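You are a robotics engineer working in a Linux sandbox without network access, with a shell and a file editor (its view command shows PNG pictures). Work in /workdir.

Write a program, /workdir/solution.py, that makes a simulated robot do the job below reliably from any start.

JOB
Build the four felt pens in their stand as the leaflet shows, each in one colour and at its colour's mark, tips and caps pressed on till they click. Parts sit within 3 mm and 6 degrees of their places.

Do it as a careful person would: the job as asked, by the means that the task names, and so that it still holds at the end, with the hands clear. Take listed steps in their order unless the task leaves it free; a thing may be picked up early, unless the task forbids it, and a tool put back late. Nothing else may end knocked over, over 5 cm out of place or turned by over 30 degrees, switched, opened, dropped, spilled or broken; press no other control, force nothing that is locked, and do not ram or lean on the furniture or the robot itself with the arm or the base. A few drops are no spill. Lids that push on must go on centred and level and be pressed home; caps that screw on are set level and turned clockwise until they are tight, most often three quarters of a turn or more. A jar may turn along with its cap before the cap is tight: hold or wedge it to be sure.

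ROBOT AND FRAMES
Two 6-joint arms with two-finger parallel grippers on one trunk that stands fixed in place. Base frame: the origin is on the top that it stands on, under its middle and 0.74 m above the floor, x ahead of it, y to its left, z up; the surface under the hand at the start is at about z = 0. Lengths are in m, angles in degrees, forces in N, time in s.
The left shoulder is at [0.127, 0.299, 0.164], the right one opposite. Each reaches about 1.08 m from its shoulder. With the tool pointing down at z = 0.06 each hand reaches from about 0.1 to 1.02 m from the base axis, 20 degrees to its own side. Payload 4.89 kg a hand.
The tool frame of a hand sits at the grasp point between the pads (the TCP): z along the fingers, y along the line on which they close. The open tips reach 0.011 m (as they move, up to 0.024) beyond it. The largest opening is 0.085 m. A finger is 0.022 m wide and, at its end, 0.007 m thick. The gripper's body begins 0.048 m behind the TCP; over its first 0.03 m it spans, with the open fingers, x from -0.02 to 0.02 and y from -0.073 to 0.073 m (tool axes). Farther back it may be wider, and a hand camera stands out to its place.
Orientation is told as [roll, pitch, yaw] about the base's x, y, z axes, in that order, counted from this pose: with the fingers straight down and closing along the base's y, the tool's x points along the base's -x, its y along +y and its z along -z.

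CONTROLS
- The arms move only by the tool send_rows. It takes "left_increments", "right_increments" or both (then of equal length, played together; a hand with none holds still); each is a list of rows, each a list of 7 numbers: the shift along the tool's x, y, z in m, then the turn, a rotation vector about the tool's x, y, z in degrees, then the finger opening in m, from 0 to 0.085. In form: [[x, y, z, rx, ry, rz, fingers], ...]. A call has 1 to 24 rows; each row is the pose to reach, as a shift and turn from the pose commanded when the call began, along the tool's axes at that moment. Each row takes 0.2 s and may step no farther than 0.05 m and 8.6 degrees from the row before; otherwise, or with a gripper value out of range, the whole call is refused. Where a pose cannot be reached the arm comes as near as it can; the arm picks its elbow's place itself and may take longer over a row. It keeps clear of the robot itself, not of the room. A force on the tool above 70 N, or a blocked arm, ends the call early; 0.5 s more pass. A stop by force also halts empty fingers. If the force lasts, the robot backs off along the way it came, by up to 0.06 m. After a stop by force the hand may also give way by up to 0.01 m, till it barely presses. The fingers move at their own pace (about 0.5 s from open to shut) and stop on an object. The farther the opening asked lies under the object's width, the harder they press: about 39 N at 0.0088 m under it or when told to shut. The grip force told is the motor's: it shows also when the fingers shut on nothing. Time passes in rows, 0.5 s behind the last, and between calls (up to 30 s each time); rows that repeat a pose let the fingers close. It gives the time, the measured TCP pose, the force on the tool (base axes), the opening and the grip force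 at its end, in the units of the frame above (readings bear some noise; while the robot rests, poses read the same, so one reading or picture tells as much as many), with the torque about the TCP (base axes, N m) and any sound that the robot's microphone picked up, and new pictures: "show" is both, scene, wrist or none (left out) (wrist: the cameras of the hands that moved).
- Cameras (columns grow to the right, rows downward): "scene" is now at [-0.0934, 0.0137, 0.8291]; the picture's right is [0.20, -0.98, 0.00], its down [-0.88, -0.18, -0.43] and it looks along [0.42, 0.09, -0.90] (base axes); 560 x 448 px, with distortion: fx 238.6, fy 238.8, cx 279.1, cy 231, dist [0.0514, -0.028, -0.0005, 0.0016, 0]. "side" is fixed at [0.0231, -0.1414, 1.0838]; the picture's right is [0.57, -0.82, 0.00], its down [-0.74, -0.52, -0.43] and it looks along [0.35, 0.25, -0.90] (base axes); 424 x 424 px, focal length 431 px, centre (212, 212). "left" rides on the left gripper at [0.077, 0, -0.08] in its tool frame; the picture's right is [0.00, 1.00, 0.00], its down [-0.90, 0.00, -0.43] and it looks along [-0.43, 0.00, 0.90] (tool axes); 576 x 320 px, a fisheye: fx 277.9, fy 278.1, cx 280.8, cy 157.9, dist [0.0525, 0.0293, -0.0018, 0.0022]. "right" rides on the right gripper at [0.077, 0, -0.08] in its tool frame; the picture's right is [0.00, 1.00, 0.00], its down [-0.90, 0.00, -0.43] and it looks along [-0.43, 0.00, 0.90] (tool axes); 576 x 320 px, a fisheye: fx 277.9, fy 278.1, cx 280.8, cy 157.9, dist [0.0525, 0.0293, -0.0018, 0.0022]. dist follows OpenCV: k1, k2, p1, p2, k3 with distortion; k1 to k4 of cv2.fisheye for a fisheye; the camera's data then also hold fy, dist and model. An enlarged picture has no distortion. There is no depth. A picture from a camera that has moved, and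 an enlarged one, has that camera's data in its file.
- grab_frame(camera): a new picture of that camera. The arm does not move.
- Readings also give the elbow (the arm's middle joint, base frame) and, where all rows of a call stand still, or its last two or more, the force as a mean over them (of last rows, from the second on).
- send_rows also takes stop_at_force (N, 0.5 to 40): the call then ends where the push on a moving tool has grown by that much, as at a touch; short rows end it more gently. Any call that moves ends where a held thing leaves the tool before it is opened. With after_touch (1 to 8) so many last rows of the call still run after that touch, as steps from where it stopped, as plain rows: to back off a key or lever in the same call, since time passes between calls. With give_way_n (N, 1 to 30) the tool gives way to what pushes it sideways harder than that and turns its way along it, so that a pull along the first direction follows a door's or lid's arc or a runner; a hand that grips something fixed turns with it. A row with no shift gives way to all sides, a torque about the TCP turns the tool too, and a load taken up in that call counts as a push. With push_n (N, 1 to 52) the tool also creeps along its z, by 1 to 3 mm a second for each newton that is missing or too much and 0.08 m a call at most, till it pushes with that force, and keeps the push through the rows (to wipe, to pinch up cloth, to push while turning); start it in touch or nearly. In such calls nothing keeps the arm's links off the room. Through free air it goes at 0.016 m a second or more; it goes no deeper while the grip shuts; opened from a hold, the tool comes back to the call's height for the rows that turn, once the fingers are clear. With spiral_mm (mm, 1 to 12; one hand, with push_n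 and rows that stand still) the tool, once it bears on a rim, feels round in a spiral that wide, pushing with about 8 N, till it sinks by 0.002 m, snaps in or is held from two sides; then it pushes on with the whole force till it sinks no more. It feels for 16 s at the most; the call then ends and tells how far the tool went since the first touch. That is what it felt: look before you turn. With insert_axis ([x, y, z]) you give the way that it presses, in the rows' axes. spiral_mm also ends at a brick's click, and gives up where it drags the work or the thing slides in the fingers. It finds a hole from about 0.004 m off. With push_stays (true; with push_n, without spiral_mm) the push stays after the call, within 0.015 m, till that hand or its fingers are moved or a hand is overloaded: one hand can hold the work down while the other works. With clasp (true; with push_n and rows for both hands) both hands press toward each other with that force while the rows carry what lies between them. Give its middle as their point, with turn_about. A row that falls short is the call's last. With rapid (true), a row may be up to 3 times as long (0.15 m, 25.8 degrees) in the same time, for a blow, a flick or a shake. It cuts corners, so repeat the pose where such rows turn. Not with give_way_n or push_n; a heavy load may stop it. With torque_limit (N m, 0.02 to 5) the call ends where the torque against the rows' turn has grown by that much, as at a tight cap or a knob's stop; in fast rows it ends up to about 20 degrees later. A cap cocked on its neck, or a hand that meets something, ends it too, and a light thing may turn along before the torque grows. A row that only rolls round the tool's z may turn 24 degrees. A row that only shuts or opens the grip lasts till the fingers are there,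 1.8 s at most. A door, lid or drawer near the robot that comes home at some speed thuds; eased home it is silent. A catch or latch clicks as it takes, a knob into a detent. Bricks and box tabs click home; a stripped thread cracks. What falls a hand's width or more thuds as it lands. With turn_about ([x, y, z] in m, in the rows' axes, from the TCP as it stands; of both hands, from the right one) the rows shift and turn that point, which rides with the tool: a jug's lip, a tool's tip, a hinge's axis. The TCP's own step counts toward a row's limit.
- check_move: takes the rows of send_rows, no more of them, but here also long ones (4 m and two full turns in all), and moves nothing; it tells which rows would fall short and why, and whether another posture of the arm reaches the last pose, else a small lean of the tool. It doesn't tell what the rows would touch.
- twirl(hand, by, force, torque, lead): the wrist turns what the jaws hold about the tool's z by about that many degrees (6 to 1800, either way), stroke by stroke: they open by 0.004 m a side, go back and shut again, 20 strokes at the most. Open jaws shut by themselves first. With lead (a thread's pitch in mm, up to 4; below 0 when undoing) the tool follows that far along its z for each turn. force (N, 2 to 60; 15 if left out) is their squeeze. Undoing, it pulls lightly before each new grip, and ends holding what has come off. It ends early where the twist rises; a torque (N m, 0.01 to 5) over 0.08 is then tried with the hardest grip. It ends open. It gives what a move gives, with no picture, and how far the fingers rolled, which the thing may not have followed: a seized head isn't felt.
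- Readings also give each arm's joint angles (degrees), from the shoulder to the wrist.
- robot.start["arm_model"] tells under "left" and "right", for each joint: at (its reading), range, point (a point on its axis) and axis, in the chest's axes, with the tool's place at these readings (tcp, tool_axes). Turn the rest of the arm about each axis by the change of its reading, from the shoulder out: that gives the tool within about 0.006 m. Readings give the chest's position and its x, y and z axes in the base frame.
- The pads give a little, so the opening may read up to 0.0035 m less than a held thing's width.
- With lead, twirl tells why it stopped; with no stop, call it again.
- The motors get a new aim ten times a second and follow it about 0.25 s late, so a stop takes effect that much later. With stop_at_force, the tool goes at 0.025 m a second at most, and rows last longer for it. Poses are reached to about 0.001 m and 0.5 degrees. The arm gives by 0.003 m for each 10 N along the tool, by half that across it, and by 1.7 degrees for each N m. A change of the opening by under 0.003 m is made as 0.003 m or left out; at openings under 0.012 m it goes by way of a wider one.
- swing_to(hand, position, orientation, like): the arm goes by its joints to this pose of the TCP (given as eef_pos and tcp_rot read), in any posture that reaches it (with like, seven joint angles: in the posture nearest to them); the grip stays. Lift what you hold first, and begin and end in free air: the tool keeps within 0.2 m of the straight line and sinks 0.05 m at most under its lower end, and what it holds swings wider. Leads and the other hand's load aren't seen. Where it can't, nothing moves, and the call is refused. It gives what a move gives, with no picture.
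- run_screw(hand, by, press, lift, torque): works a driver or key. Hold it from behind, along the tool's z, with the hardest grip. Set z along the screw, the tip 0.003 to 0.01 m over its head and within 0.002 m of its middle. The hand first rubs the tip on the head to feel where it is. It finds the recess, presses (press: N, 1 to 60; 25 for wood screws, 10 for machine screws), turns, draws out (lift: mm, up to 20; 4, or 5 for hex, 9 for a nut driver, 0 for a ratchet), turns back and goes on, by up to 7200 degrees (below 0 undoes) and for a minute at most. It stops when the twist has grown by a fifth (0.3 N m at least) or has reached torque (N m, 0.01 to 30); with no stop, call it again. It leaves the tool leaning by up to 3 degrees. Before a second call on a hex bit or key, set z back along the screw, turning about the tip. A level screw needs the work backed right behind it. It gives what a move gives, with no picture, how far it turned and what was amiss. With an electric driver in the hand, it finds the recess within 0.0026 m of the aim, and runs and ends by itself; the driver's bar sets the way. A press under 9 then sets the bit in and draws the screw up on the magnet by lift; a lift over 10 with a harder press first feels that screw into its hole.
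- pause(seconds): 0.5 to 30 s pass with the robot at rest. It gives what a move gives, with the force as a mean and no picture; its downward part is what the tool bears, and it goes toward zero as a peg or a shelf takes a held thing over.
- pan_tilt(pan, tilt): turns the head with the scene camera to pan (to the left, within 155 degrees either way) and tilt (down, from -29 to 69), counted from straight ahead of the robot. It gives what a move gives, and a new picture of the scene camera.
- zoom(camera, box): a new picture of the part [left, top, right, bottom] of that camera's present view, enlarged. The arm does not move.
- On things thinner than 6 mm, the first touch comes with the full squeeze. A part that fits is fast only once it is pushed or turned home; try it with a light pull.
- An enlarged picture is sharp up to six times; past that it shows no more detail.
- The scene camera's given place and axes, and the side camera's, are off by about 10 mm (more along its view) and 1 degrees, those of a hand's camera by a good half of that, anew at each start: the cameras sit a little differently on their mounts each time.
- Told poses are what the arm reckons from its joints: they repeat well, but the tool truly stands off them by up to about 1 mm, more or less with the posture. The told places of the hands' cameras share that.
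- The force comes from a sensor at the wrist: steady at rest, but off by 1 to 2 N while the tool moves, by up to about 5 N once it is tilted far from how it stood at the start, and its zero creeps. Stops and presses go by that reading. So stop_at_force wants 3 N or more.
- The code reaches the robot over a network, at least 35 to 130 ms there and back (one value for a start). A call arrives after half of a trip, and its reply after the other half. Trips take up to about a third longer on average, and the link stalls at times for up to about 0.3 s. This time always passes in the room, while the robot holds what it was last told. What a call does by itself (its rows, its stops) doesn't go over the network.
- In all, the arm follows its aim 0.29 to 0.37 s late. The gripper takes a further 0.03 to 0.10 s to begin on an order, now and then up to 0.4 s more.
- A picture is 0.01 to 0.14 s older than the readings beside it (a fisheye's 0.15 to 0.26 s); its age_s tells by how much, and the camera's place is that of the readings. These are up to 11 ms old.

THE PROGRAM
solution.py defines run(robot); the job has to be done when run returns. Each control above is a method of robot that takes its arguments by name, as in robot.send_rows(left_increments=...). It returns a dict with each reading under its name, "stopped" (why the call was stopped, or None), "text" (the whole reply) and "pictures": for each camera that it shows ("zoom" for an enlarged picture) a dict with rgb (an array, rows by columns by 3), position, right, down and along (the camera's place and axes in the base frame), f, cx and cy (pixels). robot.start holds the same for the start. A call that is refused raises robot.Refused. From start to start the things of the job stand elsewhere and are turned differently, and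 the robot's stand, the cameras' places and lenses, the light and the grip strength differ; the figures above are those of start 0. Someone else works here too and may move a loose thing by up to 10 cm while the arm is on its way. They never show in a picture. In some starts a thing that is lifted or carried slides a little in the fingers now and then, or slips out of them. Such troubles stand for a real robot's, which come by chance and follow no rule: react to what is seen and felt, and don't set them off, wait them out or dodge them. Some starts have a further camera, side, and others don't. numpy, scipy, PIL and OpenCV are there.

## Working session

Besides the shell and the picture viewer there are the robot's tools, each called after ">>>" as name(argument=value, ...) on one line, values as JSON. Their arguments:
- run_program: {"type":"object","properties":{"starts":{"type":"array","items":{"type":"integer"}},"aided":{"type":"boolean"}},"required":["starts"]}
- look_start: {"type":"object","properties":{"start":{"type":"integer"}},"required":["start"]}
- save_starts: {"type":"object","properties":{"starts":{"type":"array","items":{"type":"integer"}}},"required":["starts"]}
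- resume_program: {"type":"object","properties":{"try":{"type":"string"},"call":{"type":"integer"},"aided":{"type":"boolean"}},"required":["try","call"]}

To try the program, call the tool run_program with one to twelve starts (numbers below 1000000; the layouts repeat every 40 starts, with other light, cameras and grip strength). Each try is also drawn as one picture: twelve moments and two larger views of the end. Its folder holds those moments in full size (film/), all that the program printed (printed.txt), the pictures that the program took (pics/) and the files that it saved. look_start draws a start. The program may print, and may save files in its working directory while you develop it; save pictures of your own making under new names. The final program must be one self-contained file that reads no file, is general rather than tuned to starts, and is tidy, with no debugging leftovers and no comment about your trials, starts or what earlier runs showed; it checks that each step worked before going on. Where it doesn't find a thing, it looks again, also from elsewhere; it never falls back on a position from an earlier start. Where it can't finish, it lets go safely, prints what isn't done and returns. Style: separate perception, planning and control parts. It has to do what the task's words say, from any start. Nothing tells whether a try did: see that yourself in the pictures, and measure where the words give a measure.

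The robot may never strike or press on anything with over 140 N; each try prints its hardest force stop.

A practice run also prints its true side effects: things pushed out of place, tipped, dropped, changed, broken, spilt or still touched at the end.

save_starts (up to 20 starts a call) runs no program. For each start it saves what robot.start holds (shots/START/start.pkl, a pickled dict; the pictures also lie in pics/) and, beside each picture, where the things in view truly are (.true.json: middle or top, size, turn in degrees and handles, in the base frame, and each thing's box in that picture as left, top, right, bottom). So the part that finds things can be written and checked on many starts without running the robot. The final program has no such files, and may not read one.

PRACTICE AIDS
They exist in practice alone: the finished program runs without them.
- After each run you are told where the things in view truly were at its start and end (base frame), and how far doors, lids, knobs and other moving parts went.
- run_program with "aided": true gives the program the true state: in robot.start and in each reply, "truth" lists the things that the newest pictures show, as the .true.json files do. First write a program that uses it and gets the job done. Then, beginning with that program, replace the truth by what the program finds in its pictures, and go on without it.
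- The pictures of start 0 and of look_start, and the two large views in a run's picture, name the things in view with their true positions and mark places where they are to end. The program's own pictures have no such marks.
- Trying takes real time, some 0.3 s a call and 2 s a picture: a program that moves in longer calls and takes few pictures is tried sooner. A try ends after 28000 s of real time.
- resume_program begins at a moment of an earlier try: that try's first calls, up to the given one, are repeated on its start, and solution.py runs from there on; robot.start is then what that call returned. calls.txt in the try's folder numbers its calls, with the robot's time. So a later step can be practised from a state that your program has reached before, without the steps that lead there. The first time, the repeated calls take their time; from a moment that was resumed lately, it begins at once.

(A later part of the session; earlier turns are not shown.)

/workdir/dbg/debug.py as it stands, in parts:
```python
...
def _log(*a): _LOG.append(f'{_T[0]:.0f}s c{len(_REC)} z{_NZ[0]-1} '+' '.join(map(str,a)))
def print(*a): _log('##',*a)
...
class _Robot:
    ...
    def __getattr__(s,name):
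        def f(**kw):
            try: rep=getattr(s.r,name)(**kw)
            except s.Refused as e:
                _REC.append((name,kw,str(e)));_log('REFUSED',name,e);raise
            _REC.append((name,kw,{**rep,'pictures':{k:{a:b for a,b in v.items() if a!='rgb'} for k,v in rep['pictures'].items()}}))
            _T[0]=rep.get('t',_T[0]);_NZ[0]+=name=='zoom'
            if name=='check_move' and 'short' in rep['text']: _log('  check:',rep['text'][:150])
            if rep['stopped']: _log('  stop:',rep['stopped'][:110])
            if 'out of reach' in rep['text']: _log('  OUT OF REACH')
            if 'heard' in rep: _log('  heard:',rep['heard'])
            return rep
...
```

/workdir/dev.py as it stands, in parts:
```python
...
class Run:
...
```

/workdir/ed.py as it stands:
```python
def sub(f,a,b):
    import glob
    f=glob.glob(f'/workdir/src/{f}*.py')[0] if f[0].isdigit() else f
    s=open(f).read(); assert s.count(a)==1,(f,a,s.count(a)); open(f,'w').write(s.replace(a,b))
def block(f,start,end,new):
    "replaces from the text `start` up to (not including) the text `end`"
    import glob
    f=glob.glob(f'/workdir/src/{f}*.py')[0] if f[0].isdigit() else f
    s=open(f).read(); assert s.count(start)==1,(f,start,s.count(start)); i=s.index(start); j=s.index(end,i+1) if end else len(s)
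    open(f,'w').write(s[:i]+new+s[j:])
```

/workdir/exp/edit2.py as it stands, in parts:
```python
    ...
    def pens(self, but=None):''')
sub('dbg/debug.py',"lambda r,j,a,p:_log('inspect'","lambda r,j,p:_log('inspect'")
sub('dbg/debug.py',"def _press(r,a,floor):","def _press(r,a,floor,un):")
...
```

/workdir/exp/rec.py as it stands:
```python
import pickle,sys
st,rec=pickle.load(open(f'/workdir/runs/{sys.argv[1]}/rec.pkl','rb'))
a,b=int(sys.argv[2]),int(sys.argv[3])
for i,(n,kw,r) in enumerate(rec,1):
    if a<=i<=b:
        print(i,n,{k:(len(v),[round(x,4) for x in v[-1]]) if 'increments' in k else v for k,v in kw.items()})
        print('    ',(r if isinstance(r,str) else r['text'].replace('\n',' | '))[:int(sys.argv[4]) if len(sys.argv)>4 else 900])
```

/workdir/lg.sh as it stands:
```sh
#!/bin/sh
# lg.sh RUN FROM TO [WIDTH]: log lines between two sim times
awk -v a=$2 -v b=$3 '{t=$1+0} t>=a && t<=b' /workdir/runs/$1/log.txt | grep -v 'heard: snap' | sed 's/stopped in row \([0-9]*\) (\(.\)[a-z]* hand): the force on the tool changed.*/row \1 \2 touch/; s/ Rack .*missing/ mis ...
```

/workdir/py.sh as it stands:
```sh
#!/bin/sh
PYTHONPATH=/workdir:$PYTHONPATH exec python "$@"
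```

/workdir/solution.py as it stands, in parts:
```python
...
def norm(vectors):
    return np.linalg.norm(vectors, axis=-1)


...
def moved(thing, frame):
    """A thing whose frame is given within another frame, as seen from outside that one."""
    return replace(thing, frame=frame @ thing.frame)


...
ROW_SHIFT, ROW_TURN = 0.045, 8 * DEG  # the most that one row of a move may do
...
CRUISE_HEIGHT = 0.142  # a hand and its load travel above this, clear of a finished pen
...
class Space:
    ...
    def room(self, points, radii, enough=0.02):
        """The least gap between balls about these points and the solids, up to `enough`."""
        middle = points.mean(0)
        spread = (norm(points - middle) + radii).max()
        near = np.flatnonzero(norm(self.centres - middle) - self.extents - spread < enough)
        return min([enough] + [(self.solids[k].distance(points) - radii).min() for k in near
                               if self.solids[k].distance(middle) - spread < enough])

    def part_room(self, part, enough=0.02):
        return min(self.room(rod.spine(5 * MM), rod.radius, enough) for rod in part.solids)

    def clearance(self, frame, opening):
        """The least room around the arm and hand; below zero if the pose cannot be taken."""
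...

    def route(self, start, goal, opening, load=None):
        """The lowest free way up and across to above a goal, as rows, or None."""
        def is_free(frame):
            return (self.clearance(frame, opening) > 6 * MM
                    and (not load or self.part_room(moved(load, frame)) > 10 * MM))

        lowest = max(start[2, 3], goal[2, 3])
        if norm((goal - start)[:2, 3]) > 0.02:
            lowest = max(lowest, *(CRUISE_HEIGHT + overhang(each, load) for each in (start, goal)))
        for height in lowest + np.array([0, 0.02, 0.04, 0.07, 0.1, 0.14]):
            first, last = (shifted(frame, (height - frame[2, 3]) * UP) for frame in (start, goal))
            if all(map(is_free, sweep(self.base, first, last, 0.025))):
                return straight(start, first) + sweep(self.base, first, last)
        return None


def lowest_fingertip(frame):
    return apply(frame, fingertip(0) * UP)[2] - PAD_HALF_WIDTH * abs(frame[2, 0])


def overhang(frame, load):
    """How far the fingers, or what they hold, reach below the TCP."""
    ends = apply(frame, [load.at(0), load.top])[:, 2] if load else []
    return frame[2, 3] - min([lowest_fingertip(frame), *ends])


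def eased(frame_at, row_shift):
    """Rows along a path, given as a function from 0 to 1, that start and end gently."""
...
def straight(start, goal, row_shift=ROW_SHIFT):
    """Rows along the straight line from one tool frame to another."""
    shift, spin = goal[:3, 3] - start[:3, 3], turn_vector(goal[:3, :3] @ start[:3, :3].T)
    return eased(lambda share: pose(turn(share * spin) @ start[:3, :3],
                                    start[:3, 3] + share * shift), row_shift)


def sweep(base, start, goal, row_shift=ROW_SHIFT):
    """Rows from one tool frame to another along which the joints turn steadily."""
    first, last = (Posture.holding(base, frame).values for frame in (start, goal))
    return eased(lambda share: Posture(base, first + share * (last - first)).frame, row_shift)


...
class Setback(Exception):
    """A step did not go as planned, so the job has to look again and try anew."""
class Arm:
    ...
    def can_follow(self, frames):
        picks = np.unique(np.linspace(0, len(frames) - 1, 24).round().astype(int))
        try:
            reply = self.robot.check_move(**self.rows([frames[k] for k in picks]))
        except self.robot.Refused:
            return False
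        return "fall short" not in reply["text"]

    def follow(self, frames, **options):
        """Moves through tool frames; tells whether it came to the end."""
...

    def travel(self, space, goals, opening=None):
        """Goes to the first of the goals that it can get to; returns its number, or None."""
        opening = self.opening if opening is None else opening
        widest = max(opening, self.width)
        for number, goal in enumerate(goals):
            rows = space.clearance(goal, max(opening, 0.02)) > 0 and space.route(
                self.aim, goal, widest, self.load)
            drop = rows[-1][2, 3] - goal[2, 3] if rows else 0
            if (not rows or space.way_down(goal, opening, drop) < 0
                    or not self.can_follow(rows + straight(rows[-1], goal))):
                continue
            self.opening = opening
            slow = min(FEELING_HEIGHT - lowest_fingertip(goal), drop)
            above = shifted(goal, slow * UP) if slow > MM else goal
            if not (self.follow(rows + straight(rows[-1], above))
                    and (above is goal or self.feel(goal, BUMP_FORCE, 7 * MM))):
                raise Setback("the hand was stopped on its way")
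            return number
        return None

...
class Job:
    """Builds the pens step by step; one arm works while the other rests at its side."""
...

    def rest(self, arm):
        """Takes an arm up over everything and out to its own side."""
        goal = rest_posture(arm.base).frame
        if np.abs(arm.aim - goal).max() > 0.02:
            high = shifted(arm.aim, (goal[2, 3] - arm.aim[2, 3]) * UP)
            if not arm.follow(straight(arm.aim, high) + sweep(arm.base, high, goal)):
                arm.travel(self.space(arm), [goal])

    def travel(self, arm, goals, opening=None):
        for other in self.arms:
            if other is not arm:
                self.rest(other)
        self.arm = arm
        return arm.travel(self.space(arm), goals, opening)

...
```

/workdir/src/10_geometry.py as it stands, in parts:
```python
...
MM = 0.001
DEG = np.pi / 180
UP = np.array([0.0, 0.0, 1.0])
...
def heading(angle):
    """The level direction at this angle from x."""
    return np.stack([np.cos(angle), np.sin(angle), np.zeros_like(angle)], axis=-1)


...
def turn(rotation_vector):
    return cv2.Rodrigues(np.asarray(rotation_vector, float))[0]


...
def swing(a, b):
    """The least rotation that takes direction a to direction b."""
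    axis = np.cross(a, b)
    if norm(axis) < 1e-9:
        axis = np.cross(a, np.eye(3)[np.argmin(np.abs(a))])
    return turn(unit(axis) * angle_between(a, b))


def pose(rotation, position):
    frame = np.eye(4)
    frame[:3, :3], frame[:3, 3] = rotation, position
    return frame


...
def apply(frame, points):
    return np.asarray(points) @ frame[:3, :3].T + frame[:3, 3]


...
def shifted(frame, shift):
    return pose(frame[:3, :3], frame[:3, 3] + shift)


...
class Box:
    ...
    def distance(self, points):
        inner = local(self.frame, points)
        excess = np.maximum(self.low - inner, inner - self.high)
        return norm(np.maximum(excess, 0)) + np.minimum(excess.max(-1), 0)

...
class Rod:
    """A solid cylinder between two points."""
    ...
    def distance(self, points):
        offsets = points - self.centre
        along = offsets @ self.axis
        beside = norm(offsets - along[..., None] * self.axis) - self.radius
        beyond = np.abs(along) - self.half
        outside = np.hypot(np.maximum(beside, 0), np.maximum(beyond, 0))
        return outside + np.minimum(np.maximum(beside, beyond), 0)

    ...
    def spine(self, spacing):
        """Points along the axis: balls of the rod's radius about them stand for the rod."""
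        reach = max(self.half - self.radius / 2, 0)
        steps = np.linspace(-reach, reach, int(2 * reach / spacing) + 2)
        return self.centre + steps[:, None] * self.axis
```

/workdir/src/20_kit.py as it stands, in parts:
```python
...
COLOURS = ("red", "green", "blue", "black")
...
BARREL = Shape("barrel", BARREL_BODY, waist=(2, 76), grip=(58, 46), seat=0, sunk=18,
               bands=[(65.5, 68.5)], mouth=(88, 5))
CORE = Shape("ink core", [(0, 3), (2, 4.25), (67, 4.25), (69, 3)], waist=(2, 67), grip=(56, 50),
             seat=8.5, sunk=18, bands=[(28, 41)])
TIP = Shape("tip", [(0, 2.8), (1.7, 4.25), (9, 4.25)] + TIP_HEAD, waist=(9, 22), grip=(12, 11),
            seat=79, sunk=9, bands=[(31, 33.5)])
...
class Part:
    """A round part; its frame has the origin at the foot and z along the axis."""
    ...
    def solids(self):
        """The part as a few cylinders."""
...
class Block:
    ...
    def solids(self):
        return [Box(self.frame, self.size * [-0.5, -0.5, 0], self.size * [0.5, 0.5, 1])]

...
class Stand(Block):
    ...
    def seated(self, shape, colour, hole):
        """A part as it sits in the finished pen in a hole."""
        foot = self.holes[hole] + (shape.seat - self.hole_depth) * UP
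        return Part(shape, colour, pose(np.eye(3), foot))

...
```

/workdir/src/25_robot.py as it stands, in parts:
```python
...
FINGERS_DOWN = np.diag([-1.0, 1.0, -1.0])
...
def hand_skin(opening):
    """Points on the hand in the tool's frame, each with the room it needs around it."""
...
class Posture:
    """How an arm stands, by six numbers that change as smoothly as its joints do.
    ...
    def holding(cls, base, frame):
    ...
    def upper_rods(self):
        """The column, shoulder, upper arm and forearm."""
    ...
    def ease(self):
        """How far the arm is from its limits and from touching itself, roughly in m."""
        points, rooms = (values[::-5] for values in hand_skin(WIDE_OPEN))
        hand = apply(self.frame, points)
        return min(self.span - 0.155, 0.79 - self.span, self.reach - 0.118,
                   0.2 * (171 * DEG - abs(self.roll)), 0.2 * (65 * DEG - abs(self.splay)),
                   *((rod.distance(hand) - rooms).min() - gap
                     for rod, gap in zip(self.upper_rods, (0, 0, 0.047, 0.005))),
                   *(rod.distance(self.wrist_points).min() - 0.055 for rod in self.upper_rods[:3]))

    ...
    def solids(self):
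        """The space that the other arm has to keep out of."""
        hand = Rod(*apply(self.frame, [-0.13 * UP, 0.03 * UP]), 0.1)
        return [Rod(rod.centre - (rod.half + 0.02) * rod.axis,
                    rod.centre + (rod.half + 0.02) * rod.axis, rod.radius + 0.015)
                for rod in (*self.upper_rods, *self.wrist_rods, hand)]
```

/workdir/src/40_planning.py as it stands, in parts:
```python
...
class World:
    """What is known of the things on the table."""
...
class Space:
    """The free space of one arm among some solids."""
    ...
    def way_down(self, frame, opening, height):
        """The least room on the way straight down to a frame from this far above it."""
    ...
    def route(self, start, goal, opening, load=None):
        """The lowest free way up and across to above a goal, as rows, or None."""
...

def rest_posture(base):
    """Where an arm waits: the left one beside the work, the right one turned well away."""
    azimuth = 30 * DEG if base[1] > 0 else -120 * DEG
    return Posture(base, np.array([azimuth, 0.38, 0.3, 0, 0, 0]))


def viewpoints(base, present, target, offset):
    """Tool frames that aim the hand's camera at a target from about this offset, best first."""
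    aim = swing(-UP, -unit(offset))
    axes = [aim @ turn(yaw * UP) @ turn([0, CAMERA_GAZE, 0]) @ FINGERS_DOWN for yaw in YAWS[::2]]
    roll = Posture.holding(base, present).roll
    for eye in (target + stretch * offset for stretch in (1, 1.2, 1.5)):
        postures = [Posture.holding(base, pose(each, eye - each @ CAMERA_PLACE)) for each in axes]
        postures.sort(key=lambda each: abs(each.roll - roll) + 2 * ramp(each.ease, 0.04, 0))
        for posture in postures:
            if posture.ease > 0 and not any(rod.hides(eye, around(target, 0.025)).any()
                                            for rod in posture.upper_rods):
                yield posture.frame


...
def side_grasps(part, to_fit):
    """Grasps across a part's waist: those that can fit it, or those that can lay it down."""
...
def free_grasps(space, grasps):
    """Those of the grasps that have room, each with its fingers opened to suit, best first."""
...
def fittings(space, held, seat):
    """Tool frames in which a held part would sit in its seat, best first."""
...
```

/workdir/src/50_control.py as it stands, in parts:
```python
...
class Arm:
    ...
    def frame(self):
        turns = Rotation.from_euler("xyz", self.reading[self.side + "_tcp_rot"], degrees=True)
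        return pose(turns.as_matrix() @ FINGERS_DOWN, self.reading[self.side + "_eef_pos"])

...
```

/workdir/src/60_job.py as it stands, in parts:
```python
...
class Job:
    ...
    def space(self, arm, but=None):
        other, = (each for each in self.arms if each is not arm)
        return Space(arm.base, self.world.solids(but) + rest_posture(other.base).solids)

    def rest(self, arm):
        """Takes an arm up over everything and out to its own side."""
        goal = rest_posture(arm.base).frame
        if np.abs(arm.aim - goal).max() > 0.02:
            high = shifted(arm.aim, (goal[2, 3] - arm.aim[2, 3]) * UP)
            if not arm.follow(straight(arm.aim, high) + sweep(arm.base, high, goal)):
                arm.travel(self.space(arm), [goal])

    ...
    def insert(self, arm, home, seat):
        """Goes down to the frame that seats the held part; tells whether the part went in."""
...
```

View /workdir/pics/m.png

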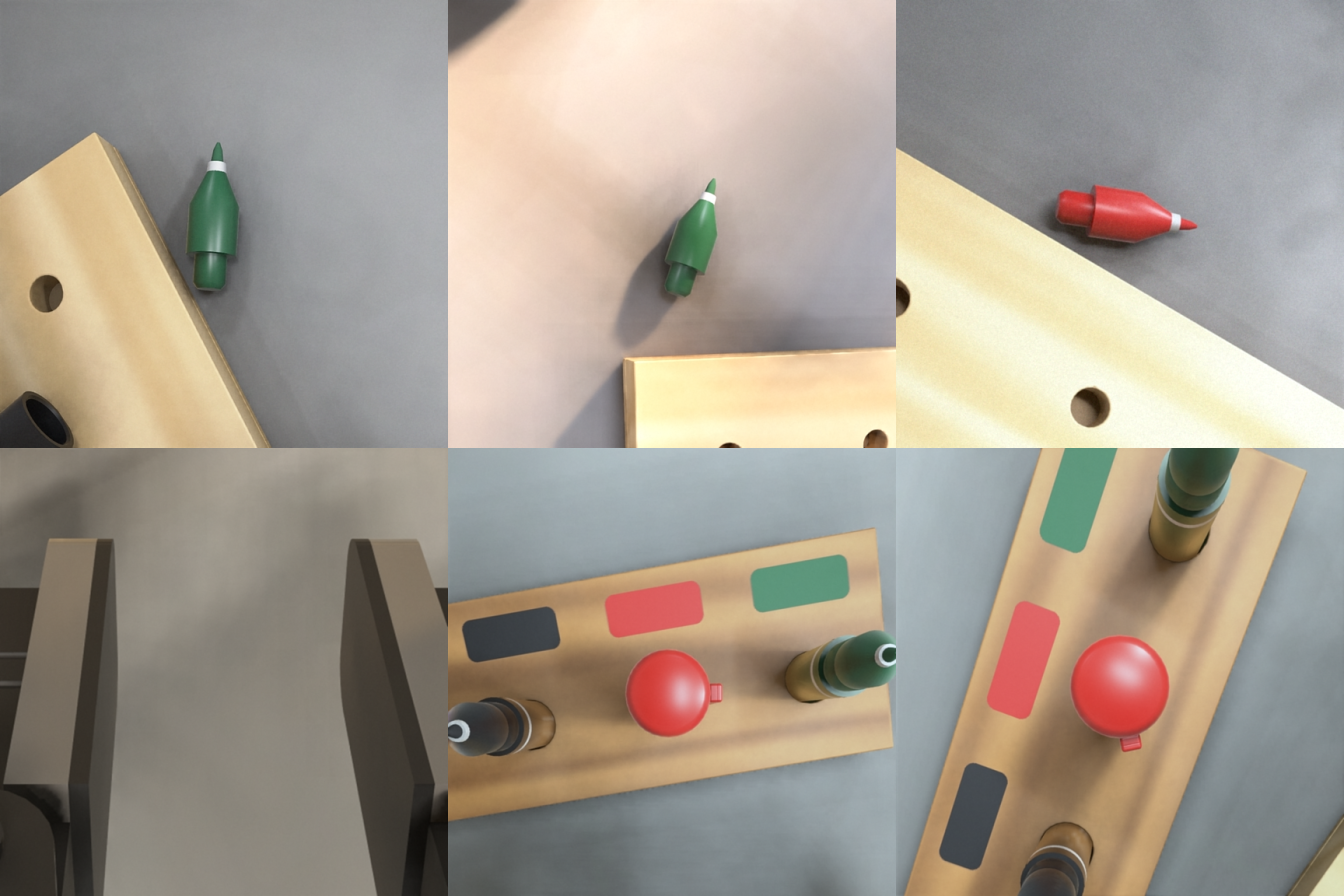

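```bash
cd /workdir && cat > exp/w.py <<'E'
from dev import *
BASE={'left':np.array([.06,.42,.1639]),'right':np.array([.06,-.42,.1639])}
def lying(shape,col,x,y,yaw,z=None):
    ax=heading(yaw*DEG);m=np.array([x*MM,y*MM,shape.radius if z is None else z*MM])
    return Part(shape,col,pose(swing(UP,ax),m-ax*shape.length/2))
def at(kind,x,y,yaw): return kind(pose(turn(yaw*DEG*UP),[x*MM,y*MM,0]))
def world(stand,rack,board,leaf,*parts):
    w=World();w.stand,w.rack,w.board,w.leaflet=at(Stand,*stand),at(Rack,*rack),at(Board,*board),at(Leaflet,*leaf)
    w.holes=dict(zip(COLOURS,range(4)));w.loose={p.key:p for p in parts}
    for c in COLOURS: w.built[c]=[BARREL,CORE]
    return w
def space(w,side,but=None): return Space(BASE[side],w.solids(but)+rest_posture(BASE['left' if side=='right' else 'right']).solids)
def why(sp,frame,opening):
    p=Posture.holding(sp.base,frame);pts,rooms=hand_skin(round(opening,3));pts=apply(frame,pts)
    if p.ease<0: return f'ease{p.ease*1e3:.0f}'
    arm=np.vstack([p.wrist_points,p.upper_rods[3].spine(.04)])
    o=[((s.distance(q)-r).min(),n,type(s).__name__,np.round(s.centre*1e3)) for s in sp.solids for n,q,r in(('hand',pts,rooms),('arm',arm,.055),('sh',p.upper_rods[1].spine(.03),.065))]
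    d,*rest=min(o,key=lambda e:e[0]);return f'{d*1e3:.1f} {rest[0]} {rest[1]}{rest[2]}'
E
cat > exp/t18.py <<'E'
import sys;sys.path.insert(0,'/workdir/exp')
from w import *
R=Run('019_start7');print([np.add(R.start['arm_model'][s]['point'][0],R.start['chest position'])*1e3 for s in BASE])
p=lying(TIP,'green',211.6,-346.8,159);w=world((318,6,-58),(301,289,92),(315.7,-255.1,-90),(523,-52,0),p)
for side in BASE:
    sp=space(w,side,p.key)
    for g in sorted(side_grasps(p,False),key=lambda g:g.cost)[:14]:
        print(side,round(g.cost,2),g.frame[:3,2].round(1),g.frame[:3,0].round(1),why(sp,g.frame,g.opening),round(sp.way_down(g.frame,g.opening,g.lift)*1e3,1),'|',why(sp,shifted(g.frame,.14*UP),g.opening),
          sp.route(rest_posture(BASE[side]).frame,shifted(g.frame,g.lift*UP),.085) is not None)
E
./py.sh exp/t18.py; ./lg.sh 019_start7 615 640
```

```text
[array([ 60. , 420. , 163.9]), array([  60. , -420. ,  163.9])]
left 0.0 [-0.  0. -1.] [-0.9  0.4  0. ] -15.7 arm Rod[ 204. -439.  369.] -15.7 | -48.9 arm Rod[ 204. -439.  369.] False
left 0.0 [-0.  0. -1.] [ 0.9 -0.4 -0. ] -15.7 arm Rod[ 204. -439.  369.] -15.7 | -48.9 arm Rod[ 204. -439.  369.] False
left 0.46 [-0.  0. -1.] [-0.9  0.4  0. ] -16.2 arm Rod[ 204. -439.  369.] -16.2 | -49.9 arm Rod[ 204. -439.  369.] False
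left 0.46 [-0.  0. -1.] [-0.9  0.4  0. ] -15.1 arm Rod[ 204. -439.  369.] -15.1 | -47.8 arm Rod[ 204. -439.  369.] False
left 0.46 [-0.  0. -1.] [ 0.9 -0.4 -0. ] -16.2 arm Rod[ 204. -439.  369.] -16.2 | -49.9 arm Rod[ 204. -439.  369.] False
left 0.46 [-0.  0. -1.] [ 0.9 -0.4 -0. ] -15.1 arm Rod[ 204. -439.  369.] -15.1 | -47.8 arm Rod[ 204. -439.  369.] False
left 0.5 [ 0.3 -0.1 -0.9] [-0.9  0.3 -0.3] -17.3 arm Rod[  60. -420.  112.] -17.3 | -15.8 hand Rod[ 204. -439.  369.] False
left 0.5 [-0.3  0.1 -0.9] [-0.9  0.3  0.3] -1.9 hand Rod[ 147. -470.  164.] -1.9 | -29.7 hand Rod[ 204. -439.  369.] False
left 0.5 [ 0.3 -0.1 -0.9] [ 0.9 -0.3  0.3] -17.3 arm Rod[  60. -420.  112.] -17.3 | -15.8 hand Rod[ 204. -439.  369.] False
left 0.5 [-0.3  0.1 -0.9] [ 0.9 -0.3 -0.3] -1.9 hand Rod[ 147. -470.  164.] -1.9 | -29.7 hand Rod[ 204. -439.  369.] False
left 0.92 [-0.  0. -1.] [-0.9  0.4  0. ] -16.7 arm Rod[ 204. -439.  369.] -16.7 | -50.9 arm Rod[ 204. -439.  369.] False
left 0.92 [-0.  0. -1.] [-0.9  0.4  0. ] -14.4 arm Rod[ 204. -439.  369.] -14.4 | -46.5 arm Rod[ 204. -439.  369.] False
left 0.92 [-0.  0. -1.] [ 0.9 -0.4 -0. ] -16.7 arm Rod[ 204. -439.  369.] -16.7 | -50.9 arm Rod[ 204. -439.  369.] False
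left 0.92 [-0.  0. -1.] [ 0.9 -0.4 -0. ] -14.4 arm Rod[ 204. -439.  369.] -14.4 | -46.5 arm Rod[ 204. -439.  369.] False
right 0.0 [-0.  0. -1.] [-0.9  0.4  0. ] ease-51 -1000.0 | ease-25 False
right 0.0 [-0.  0. -1.] [ 0.9 -0.4 -0. ] ease-51 -1000.0 | ease-12 False
right 0.46 [-0.  0. -1.] [-0.9  0.4  0. ] ease-51 -1000.0 | ease-24 False
right 0.46 [-0.  0. -1.] [-0.9  0.4  0. ] ease-51 -1000.0 | ease-26 False
right 0.46 [-0.  0. -1.] [ 0.9 -0.4 -0. ] ease-51 -1000.0 | ease-12 False
right 0.46 [-0.  0. -1.] [ 0.9 -0.4 -0. ] ease-51 -1000.0 | ease-15 False
right 0.5 [ 0.3 -0.1 -0.9] [-0.9  0.3 -0.3] ease-118 -1000.0 | ease-118 False
right 0.5 [-0.3  0.1 -0.9] [-0.9  0.3  0.3] ease-29 -1000.0 | 126.1 sh Box[ 316. -255.    8.] True
right 0.5 [ 0.3 -0.1 -0.9] [ 0.9 -0.3  0.3] ease-118 -1000.0 | ease-118 False
right 0.5 [-0.3  0.1 -0.9] [ 0.9 -0.3 -0.3] ease-21 -1000.0 | ease-21 False
right 0.92 [-0.  0. -1.] [-0.9  0.4  0. ] ease-51 -1000.0 | ease-23 False
right 0.92 [-0.  0. -1.] [-0.9  0.4  0. ] ease-51 -1000.0 | ease-27 False
right 0.92 [-0.  0. -1.] [ 0.9 -0.4 -0. ] ease-51 -1000.0 | ease-12 False
right 0.92 [-0.  0. -1.] [ 0.9 -0.4 -0. ] ease-51 -1000.0 | ease-18 False
622s c403 z57   press 1 zero -1.4 11.1/-1 10.0/-1 9.5/1 8.6/2 8.1/5 7.2/7 7.0/9 5.9/12 5.6/14 5.2/17 4.7/20 4.1/22 3.6/25 0.5/20 0.8/10 0.9/3 1.4/-1
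622s c403 z57 insert True red tip off [-0.1 0.2 0.4] F [1.1 -1.7 -0.8]
626s c405 z57 DONE red tip 1
639s c416 z59   seen gre-tip:0.92
639s c416 z59 inspect green tip [211.6 -346.8 6.8] yaw 159 pitch -0.2 moved [-0.6 -0.1 0.6]
639s c416 z59 pick False right green tip w [84.7] None
639s c416 z59 pick False left green tip w [0.0] None
639s c416 z59 pick False right green tip w [84.7] None
639s c416 z59 pick False left green tip w [0.0] None
639s c416 z59 roll False green tip
639s c416 z59 roll False green tip
639s c416 z59 ## Looking again, since there is no room to take the green tip.
639s c416 z59   last fits {'Stand': 0.0, 'Board': 0.84, 'Part': 0.42} green tip [219.0 -349.6 6.6] yaw -20 pitch 1.0 0.42
```

```bash
cd /workdir && cat > exp/edit6.py <<'E'
import sys; sys.path.insert(0,'/workdir')
from ed import *
block('40','def rest_posture','def viewpoints','''def rest_posture(base, load=None):
    """Where an arm waits: beside the work, or, the right one when empty, turned away from it."""
    azimuth, reach = (np.sign(base[1]) * 28, 0.36) if load or base[1] > 0 else (-160, 0.48)
    return Posture(base, np.array([azimuth * DEG, reach, 0.3, 0, 0, 0]))


''')
sub('60',"rest_posture(other.base).solids","rest_posture(other.base, other.load).solids")
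sub('60',"rest_posture(arm.base).frame","rest_posture(arm.base, arm.load).frame")
E
python exp/edit6.py; cat > exp/t19.py <<'E'
import sys;sys.path.insert(0,'/workdir/exp')
from w import *
w=world((318,6,-58),(301,289,92),(515.7,-255.1,-90),(523,-52,0))
print(rest_posture(BASE['right']).frame[:3,3]*1e3,rest_posture(BASE['right']).ease,rest_posture(BASE['left']).ease)
for x in np.arange(.32,0,-.02):
    row=''
    for y in np.arange(.1,-.64,-.02):
        ok=0
        for k,side in enumerate(BASE):
            sp=space(w,side);n=0
            for yaw in (0,45,90,135):
                for fl in (0,180):
                    f=pose(turn((yaw+fl)*DEG*UP)@FINGERS_DOWN,[x,y,.026])
                    if sp.way_down(f,.025,.035)>2.4*MM and sp.route(rest_posture(BASE[side]).frame,shifted(f,.035*UP),.085): n+=1;break
            ok+=(n==4)<<k
        row+='.LRB'[ok]
    print(f'{x:.2f}',row)
E
time ./py.sh exp/t19.py
```

```text
[-345.2 -710.1  300. ] 0.09789535782647114 0.09735544029213859
0.32 ............BBBBBBBBBBBRRRRRRRRRRRRRR
0.30 ...........BBBBBBBBBBBL........RRRRRR
0.28 ..........BBBBBBBBBBLLL..........RRRR
0.26 .........BBBBBBBBBBLLLL...........RRR
0.24 .......BBBBBBBBBBBLLLLLL...........RR
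0.22 .....BBBBBBBBBBBBLLLLLL.............R
0.20 ...BBBBBBBBBBBBBLLLLL................
0.18 BBBBBBBBBBBBBBBLLLLL.................
0.16 BBBBBBBBBBBBBBBLLLL..................
0.14 BBBBBBBBBBBBBBLLLLL..................
0.12 BBBBBBBBBBBBBBLLLL...................
0.10 BBBBBBBBBBBBBBLLLL...................
0.08 LLLLLBRRRRRRRR..LL...................
0.06 ...........RRR...L...................
0.04 ............RR.......................
0.02 .............R.......................
real	2m54.796s
user	2m54.829s
sys	0m0.069s
```

```bash
cd /workdir && cat > exp/t20.py <<'E'
import sys;sys.path.insert(0,'/workdir/exp')
from w import *
w=world((318,6,-58),(301,289,92),(515.7,-255.1,-90),(523,-52,0))
for x,y in ((.3,-.38),(.24,-.38),(.2,-.32),(.21,-.347),(.16,-.28),(.26,-.46)):
  for side in BASE:
    sp=space(w,side);o=[]
    for yaw in (0,90):
        f=pose(turn(yaw*DEG*UP)@FINGERS_DOWN,[x,y,.026]);o+=[why(sp,f,.025),'^',why(sp,shifted(f,.14*UP),.025),sp.route(rest_posture(BASE[side]).frame,shifted(f,.035*UP),.085) is not None,'|']
    print(x,y,side,round(Posture.holding(BASE[side],shifted(f,.14*UP)).span,3),*o)
R=Run('019_start7');print(R.start['arm_model']['left'])
E
time ./py.sh exp/t20.py; ls runs/019_start7/film | head -3
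```

```text
0.3 -0.38 left 0.764 45.2 hand Rod[  60. -420.  112.] ^ 45.3 hand Rod[  60. -420.  112.] False | 72.2 hand Rod[  60. -420.  112.] ^ 72.2 hand Rod[  60. -420.  112.] False |
0.3 -0.38 right 0.265 ease-8 ^ 144.0 arm Box[650.   0. 822.] True | ease-8 ^ 144.0 arm Box[650.   0. 822.] True |
0.24 -0.38 left 0.75 -14.0 hand Rod[  60. -420.  112.] ^ -1.9 hand Rod[  60. -420.  112.] False | 12.9 hand Rod[  60. -420.  112.] ^ 12.9 hand Rod[  60. -420.  112.] False |
0.24 -0.38 right 0.246 ease-48 ^ ease-0 True | ease-48 ^ ease-14 True |
0.2 -0.32 left 0.686 -8.3 hand Rod[  60. -420.  112.] ^ -1.9 hand Rod[  60. -420.  112.] True | 8.4 hand Rod[  60. -420.  112.] ^ 8.4 hand Rod[  60. -420.  112.] True |
0.2 -0.32 right 0.244 ease-51 ^ ease-22 False | ease-51 ^ ease-39 False |
0.21 -0.347 left 0.713 -24.6 hand Rod[  60. -420.  112.] ^ -1.9 hand Rod[  60. -420.  112.] True | -2.5 hand Rod[  60. -420.  112.] ^ -2.5 hand Rod[  60. -420.  112.] True |
0.21 -0.347 right 0.244 ease-51 ^ ease-19 False | ease-51 ^ ease-41 False |
0.16 -0.28 left 0.642 8.4 hand Rod[  60. -420.  112.] ^ 8.4 hand Rod[  60. -420.  112.] True | -8.3 hand Rod[  60. -420.  112.] ^ -1.9 hand Rod[  60. -420.  112.] True |
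0.16 -0.28 right 0.244 ease-51 ^ ease-22 False | ease-51 ^ ease-38 False |
0.26 -0.46 left 0.829 ease-9 ^ ease-39 False | ease-9 ^ ease-39 False |
0.26 -0.46 right 0.25 ease-38 ^ 53.1 arm Box[-80.   0. 500.] True | ease-38 ^ 53.1 arm Box[-80.   0. 500.] True |
{'at': [12.78, -11.0, 0.0, 98.66, 87.62, 89.99, 12.77], 'range': [[-170.0, 170.0], [-95.0, 112.0], [0.0, 0.0], [2.0, 164.0], [-66.0, 273.0], [-170.0, 170.0], [-175.0, 175.0]], 'point': [[0.06, 0.42, 0.0], [0.0295, 0.2854, 0.0], [0.0295, 0.2854, 0.0], [-0.0206, 0.4311, 0.4172], [0.3613, 0.3445, 0.4332], [0.3332, 0.2206, 0.4332], [0.4307, 0.1985, 0.3332]], 'axis': [[0.0, 0.0, -1.0], [0.2212, 0.9752, 0.0], [0.0, 0.0, 0.0], [0.2212, 0.9752, 0.0], [-0.2212, -0.9752, 0.0], [0.9752, -0.2212, -0.0006], [0.0007, 0.0001, 1.0]], 'slides': [False, False, False, False, False, False, False], 'tcp': [0.4306, 0.1985, 0.1911], 'tool_axes': [[-1.0, 0.0002, 0.0007], [0.0002, 1.0, -0.0001], [-0.0007, -0.0001, -1.0]]}
00_0s.png
01_51s.png
02_120s.png
real	0m3.674s
user	0m3.722s
sys	0m0.092s
```

View /workdir/runs/019_start2/film.png

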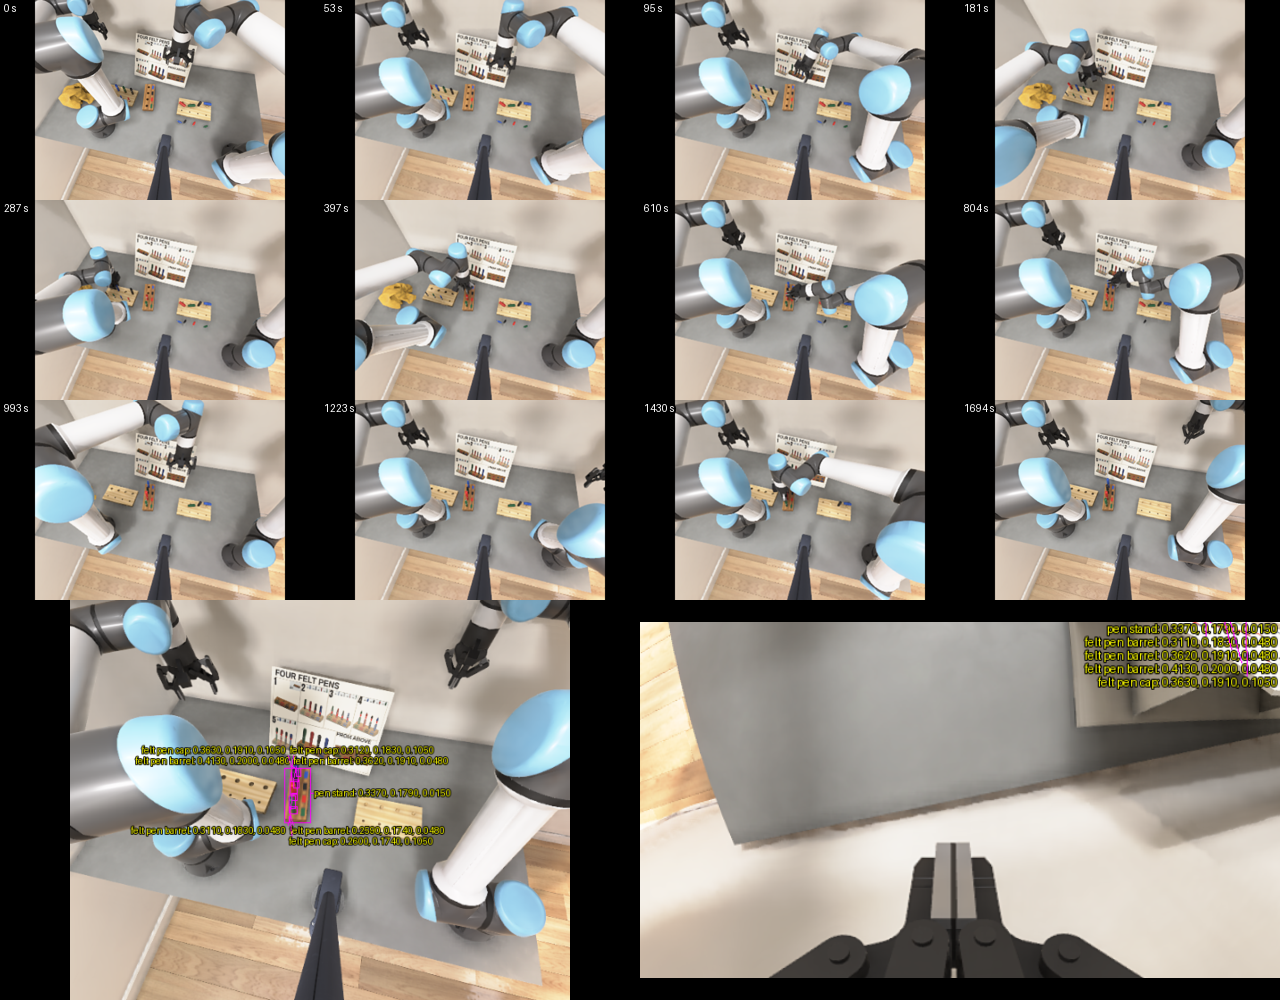

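```bash
cd /workdir && python exp/rec.py 019_start2 1109 1113 1100 | sed 's/left_eef.*left_elbow/../'; grep -c "OUT OF REACH" runs/019*/log.txt; grep -h "stop:" runs/019*/log.txt | grep -v "force on the tool changed" | cut -d' ' -f6- | sed 's/row [0-9]*//' | sort | uniq -c; grep -h "check:" runs/019*/log.txt | head
```

```text
1109 zoom {'camera': 'right', 'box': [207, 9, 355, 158]}
     3.49 times; it has an f, cx and cy of its own
1110 send_rows {'right_increments': (20, [-0.0027, -0.4534, -0.1065, -6.9212, -2.7986, 33.7121, 0.0])}
     t: 1691.4 | ..: [-0.0321, 0.3591, 0.575] | right_eef_pos: [0.6603, -0.1602, 0.2996] | right_tcp_rot: [0.7, 9.3, -4.3] | right_force: [0.0, -0.2, -1.8] | right_torque: [0.01, 0.05, -0.02] | right_grip_width: 0.0 | right_grasp_force: 23.9 | right_joint angles: [10.4, 25.7, 0.0, 63.4, 80.2, 87.0, 14.5] | right_elbow: [0.24, -0.38, 0.5468] | right joints allow a turn about the tool's z of: [160.0, -190.0] | chest position: [0.0002, 0.0, 0.1638] | chest axes: [[1.0, -0.0001, 0.0], [0.0001, 1.0, 0.0], [0.0, 0.0, 1.0]] | head pan, tilt: [11.7, 64.2]
1111 send_rows {'right_increments': (20, [0.2827, -0.6976, 0.0375, -8.0572, -5.9714, 74.3251, 0.0])}
     t: 1692.7 | ..: [-0.0321, 0.3591, 0.575] | right_eef_pos: [0.6741, -0.2487, 0.3007] | right_tcp_rot: [0.7, 8.3, -11.5] | right_force: [0.6, 0.3, -1.3] | right_torque: [-0.05, 0.09, 0.0] | right_grip_width: 0.0 | right_grasp_force: 23.8 | right_joint angles: [2.4, 22.5, 0.0, 67.8, 82.5, 87.4, 13.8] | right_elbow: [0.2222, -0.4061, 0.5571] | right joints allow a turn about the tool's z of: [160.0, -180.0] | the right wrist leant on something, up to 97 N | chest position: [0.0003, 0.0, 0.1638] | chest axes: [[1.0, 0.0, 0.0], [0.0, 1.0, 0.0], [0.0, 0.0, 1.0]] | head pan, tilt: [11.7, 64.2] | hardest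 press of base, trunk or arm so far: 33 N | stops so far: 1 | stopped in row 4 (right hand): the arm was blocked; the commanded pose is now the measured one
1112 pause {'seconds': 0.5}
     t: 1693.8 | ..: [-0.0321, 0.3591, 0.575] | right_eef_pos: [0.6739, -0.2492, 0.3004] | right_tcp_rot: [0.6, 8.3, -11.5] | right_force: [0.6, 0.1, -2.1] | right_mean force: [0.76, 0.18, -2.06] | right_torque: [-0.02, 0.12, 0.0] | right_grip_width: 0.0 | right_grasp_force: 23.8 | right_joint angles: [2.4, 22.5, 0.0, 67.9, 82.6, 87.4, 13.8] | right_elbow: [0.2222, -0.4061, 0.5571] | chest position: [0.0002, 0.0, 0.1638] | chest axes: [[1.0, 0.0, 0.0], [0.0, 1.0, 0.0], [0.0, 0.0, 1.0]] | head pan, tilt: [11.7, 64.2] | hardest press of base, trunk or arm so far: 33 N | stops so far: 1
runs/019_start0/log.txt:0
runs/019_start10/log.txt:0
runs/019_start12/log.txt:0
runs/019_start2/log.txt:0
runs/019_start5/log.txt:0
runs/019_start7/log.txt:0
      1 stop: stopped in  (right hand): the arm was blocked; the commanded pose is now the measured one
      2 stop: stopped in  (right hand): the held thing left the tool; the commanded pose is now the measured one
```

```bash
cd /workdir
cat > exp/edit7.py <<'E'
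import sys; sys.path.insert(0,'/workdir')
from ed import *
block('40','''    def route(self''','def lowest_fingertip','''    def route(self, start, goal, opening, load=None, gap=6 * MM):
        """A free way up and across to above a goal, as rows, or None."""
        def is_free(frame):
            return (self.clearance(frame, opening) > gap
                    and (not load or self.part_room(moved(load, frame)) > gap + 4 * MM))

        lowest = cruise = max(start[2, 3], goal[2, 3])
        if norm((goal - start)[:2, 3]) > 0.02:
            cruise = max(lowest, *(CRUISE_HEIGHT + overhang(each, load) for each in (start, goal)))
        heights = [*cruise + np.array([0, 0.02, 0.05, 0.09, 0.14]),
                   *np.arange(lowest, cruise - 0.01, 0.03)[::-1]]
        for height in heights:
            first, last = (shifted(frame, (height - frame[2, 3]) * UP) for frame in (start, goal))
            for tuck in (0, 0.07, 0.15) if is_free(first) and is_free(last) else ():
                if all(map(is_free, sweep(self.base, first, last, tuck, 0.025))):
                    return straight(start, first) + sweep(self.base, first, last, tuck)
        return None


''')
block('40','def sweep','def rest_posture','''def sweep(base, start, goal, tuck, row_shift=ROW_SHIFT):
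    """Rows along which the joints turn steadily, the arm drawing in by `tuck` on the way."""
    first, last = (Posture.holding(base, frame).values for frame in (start, goal))

    def frame_at(share):
        values = first + share * (last - first)
        values[1] -= tuck * np.sin(np.pi * share)
        return Posture(base, values).frame

    return eased(frame_at, row_shift)


''')
block('60','    def rest(self','    def travel','''    def rest(self, arm):
        """Takes an arm out to its own side, if need be with less than the usual room."""
        goal = rest_posture(arm.base, arm.load).frame
        if np.abs(arm.aim - goal).max() < 0.02:
            return
        if arm.aim[2, 3] > goal[2, 3]:
            arm.follow(straight(arm.aim, shifted(arm.aim, (goal - arm.aim)[2, 3] * UP)))
        for gap in np.array([6, 0, -20, -60]) * MM:
            rows = self.space(arm).route(arm.aim, goal, arm.width, arm.load, gap)
            if rows and arm.follow(rows + straight(rows[-1], goal)):
                return
        raise Setback(f"the {arm.side} arm cannot get out of the way")

''')
sub('dbg/debug.py',"            if 'heard' in rep","""            if 'leant' in rep['text'] or 'struck' in rep['text']: _log('## LEANT',[l for l in rep['text'].split('\\n') if 'leant' in l or 'struck' in l])
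            if 'heard' in rep""")
E
python exp/edit7.py
cat > exp/e9.py <<'E'
def run(robot):
    job=Job(robot);L,Rr=job.arms
    for a in sorted(job.arms,key=lambda e:-abs(e.aim[1,3])): job.rest(a)
    print(Rr.reading['right_joint angles'])
    g=pose(turn(-90*DEG*UP)@FINGERS_DOWN,[.27,-.15,.2]);print(job.travel(L,[shifted(g,.09*UP)],.025));L.follow(straight(L.aim,g))
    for az in (0,25,50,80):
        o=[]
        for yaw in (0,45,90,135,180,270):
            last=None
            for d in np.arange(.2,.09,-.01):
                f=pose(turn((az-yaw)*DEG*UP)@FINGERS_DOWN,Rr.base*[1,1,0]+d*heading(az*DEG)+.026*UP)
                t=robot.check_move(**L.rows([pose(f[:3,:3],g[:3,3]),shifted(f,.04*UP),f]))['text']
                if 'fall short' in t: break
                last=d
            o.append(f"{yaw}:{last and round(last,2)}")
        print(az,*o,t[:160])
    for y in np.arange(-.4,-.54,-.01):
        f=pose(g[:3,:3],[.27,y,.06])
        if not L.can_follow([f]): print('span',Posture.holding(L.base,f).span);break
E
cat src/*.py exp/e9.py > solution.py; python solution.py
```

```text
(no output)
```

>>> run_program(starts=[7])

```text
start 7: the program ran to its end; ended at 31 s after 164 calls; force stops 0; side effects: none; picture: runs/020_start7/film.png
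truly, at the start (base frame, m): pen stand middle [0.318, 0.006, 0.015], turned -59.0 degrees; felt pen barrel middle [0.334, 0.263, 0.048], turned -88.0 degrees; ink core middle [0.268, 0.316, 0.039], turned -88.0 degrees; felt pen barrel middle [0.33, 0.375, 0.048], turned -88.0 degrees; ink core middle [0.272, 0.205, 0.039], turned -88.0 degrees; felt pen barrel middle [0.336, 0.207, 0.048], turned -88.0 degrees; ink core middle [0.266, 0.372, 0.039], turned -88.0 degrees; felt pen barrel middle [0.332, 0.319, 0.048], turned -88.0 degrees; ink core middle [0.27, 0.261, 0.039], turned -88.0 degrees; felt pen tip middle [0.212, -0.346, 0.007], turned 159.0 degrees; felt pen cap middle [0.428, -0.256, 0.008], turned 11.0 degrees; felt pen tip middle [0.218, -0.274, 0.007], turned 78.0 degrees; felt pen cap middle [0.348, -0.171, 0.041], turned 0.0 degrees; felt pen tip middle [0.24, -0.226, 0.007], turned 73.0 degrees; felt pen cap middle [0.348, -0.283, 0.041], turned 0.0 degrees; felt pen tip middle [0.207, -0.201, 0.007], turned -70.0 degrees
truly, at the end (base frame, m): pen stand middle [0.318, 0.006, 0.015], turned -59.0 degrees; felt pen barrel middle [0.334, 0.263, 0.048], turned -88.0 degrees; ink core middle [0.268, 0.316, 0.039], turned -88.0 degrees; felt pen barrel middle [0.33, 0.375, 0.048], turned -88.0 degrees; ink core middle [0.272, 0.205, 0.039], turned -88.0 degrees; felt pen barrel middle [0.336, 0.207, 0.048], turned -88.0 degrees; ink core middle [0.266, 0.372, 0.039], turned -88.0 degrees; felt pen barrel middle [0.332, 0.319, 0.048], turned -88.0 degrees; ink core middle [0.27, 0.261, 0.039], turned -88.0 degrees; felt pen tip middle [0.212, -0.346, 0.007], turned 159.0 degrees; felt pen cap middle [0.428, -0.256, 0.008], turned 11.0 degrees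; felt pen tip middle [0.218, -0.274, 0.007], turned 78.0 degrees; felt pen cap middle [0.348, -0.171, 0.041], turned 0.0 degrees; felt pen tip middle [0.24, -0.226, 0.007], turned 73.0 degrees; felt pen cap middle [0.348, -0.283, 0.041], turned 0.0 degrees; felt pen tip middle [0.207, -0.201, 0.007], turned -70.0 degrees
[-159.9, -1.2, 0.0, 98.0, 96.8, 90.3, 0.2]
0
0 0:0.19 45:0.15 90:0.16 135:0.15 180:0.15 270:0.16 left hand would fall short: row 3 (row 3: the arm would meet the robot's body; short by 0.018 m and 0.0 degrees; no clear posture reaches the last pose from her
25 0:0.18 45:0.15 90:0.15 135:0.15 180:0.14 270:None left hand would fall short: row 1, 2, 3 (row 1: joint 6 at its end (1 is at the shoulder); short by 0.001 m and 12.0 degrees; no clear posture reaches the last 
50 0:0.18 45:0.14 90:0.16 135:0.15 180:0.14 270:0.16 left hand would fall short: row 3 (row 3: the arm would meet the robot's body; short by 0.02 m and 0.0 degrees; no clear posture reaches the last pose from here
80 0:0.18 45:0.15 90:0.16 135:0.15 180:0.14 270:0.16 left hand would fall short: row 3 (row 3: the arm would meet the robot's body; short by 0.005 m and 0.0 degrees; no clear posture reaches the last pose from her
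span 0.8163344467344835
```

```bash
cd /workdir && cat > exp/edit8.py <<'E'
import sys; sys.path.insert(0,'/workdir')
from ed import *
sub('25',"0.79 - self.span","0.805 - self.span")
block('25','''        hand = Rod(*apply(self.frame, [-0.13''',None,'''        column, *links = self.upper_rods
        hand = Rod(*apply(self.frame, [-0.13 * UP, 0.03 * UP]), 0.1)
        return [column] + [Rod(rod.centre - (rod.half + 0.02) * rod.axis,
                               rod.centre + (rod.half + 0.02) * rod.axis, rod.radius + 0.012)
                           for rod in (*links, *self.wrist_rods, hand)]


''')
E
python exp/edit8.py; cat > exp/t21.py <<'E'
import sys;sys.path.insert(0,'/workdir/exp')
from w import *
p=lying(TIP,'green',320.6,-359.4,-90);w=world((283.4,122.7,-77),(311,369,92),(315.5,-154.8,-90),(509,102,6),p);w.holes=dict(green=0,red=1,black=2,blue=3)
sp=space(w,'right',p.key)
for g in itertools.islice(free_grasps(sp,side_grasps(p,True)),3):
    P=Posture.holding(sp.base,g.frame)
    print(round(g.cost,2),g.held.axis,(P.values/DEG)[[0,3,4,5]],P.ease,len(fittings(space(w,'right','green'),g.held,w.seated(TIP,'green'))),[why(sp,shifted(g.frame,h*UP),.085)[:8] for h in (.035,.08,.14,.2)])
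print(grep:=[l[:150] for l in open('runs/019_start0/log.txt') if 'check' in l][:2])
E
./py.sh exp/t21.py
```

```text
0.89 [-0.7  0.  -0.7] [-52.2 -38.3  25.7  28.7] 0.03448228401643619 9 ['92.7 han', '99.8 sh ', 'ease-12', '99.8 sh ']
1.35 [-0.7  0.  -0.7] [-52.7 -38.5  25.4  28.4] 0.034295241564988185 10 ['95.3 han', '99.8 sh ', 'ease-11', '99.8 sh ']
1.42 [-0.8  0.  -0.6] [-47.  -27.1  23.   37.4] 0.02901028941231726 9 ['90.2 han', '100.6 sh', 'ease-1', '100.6 sh']
[]
```

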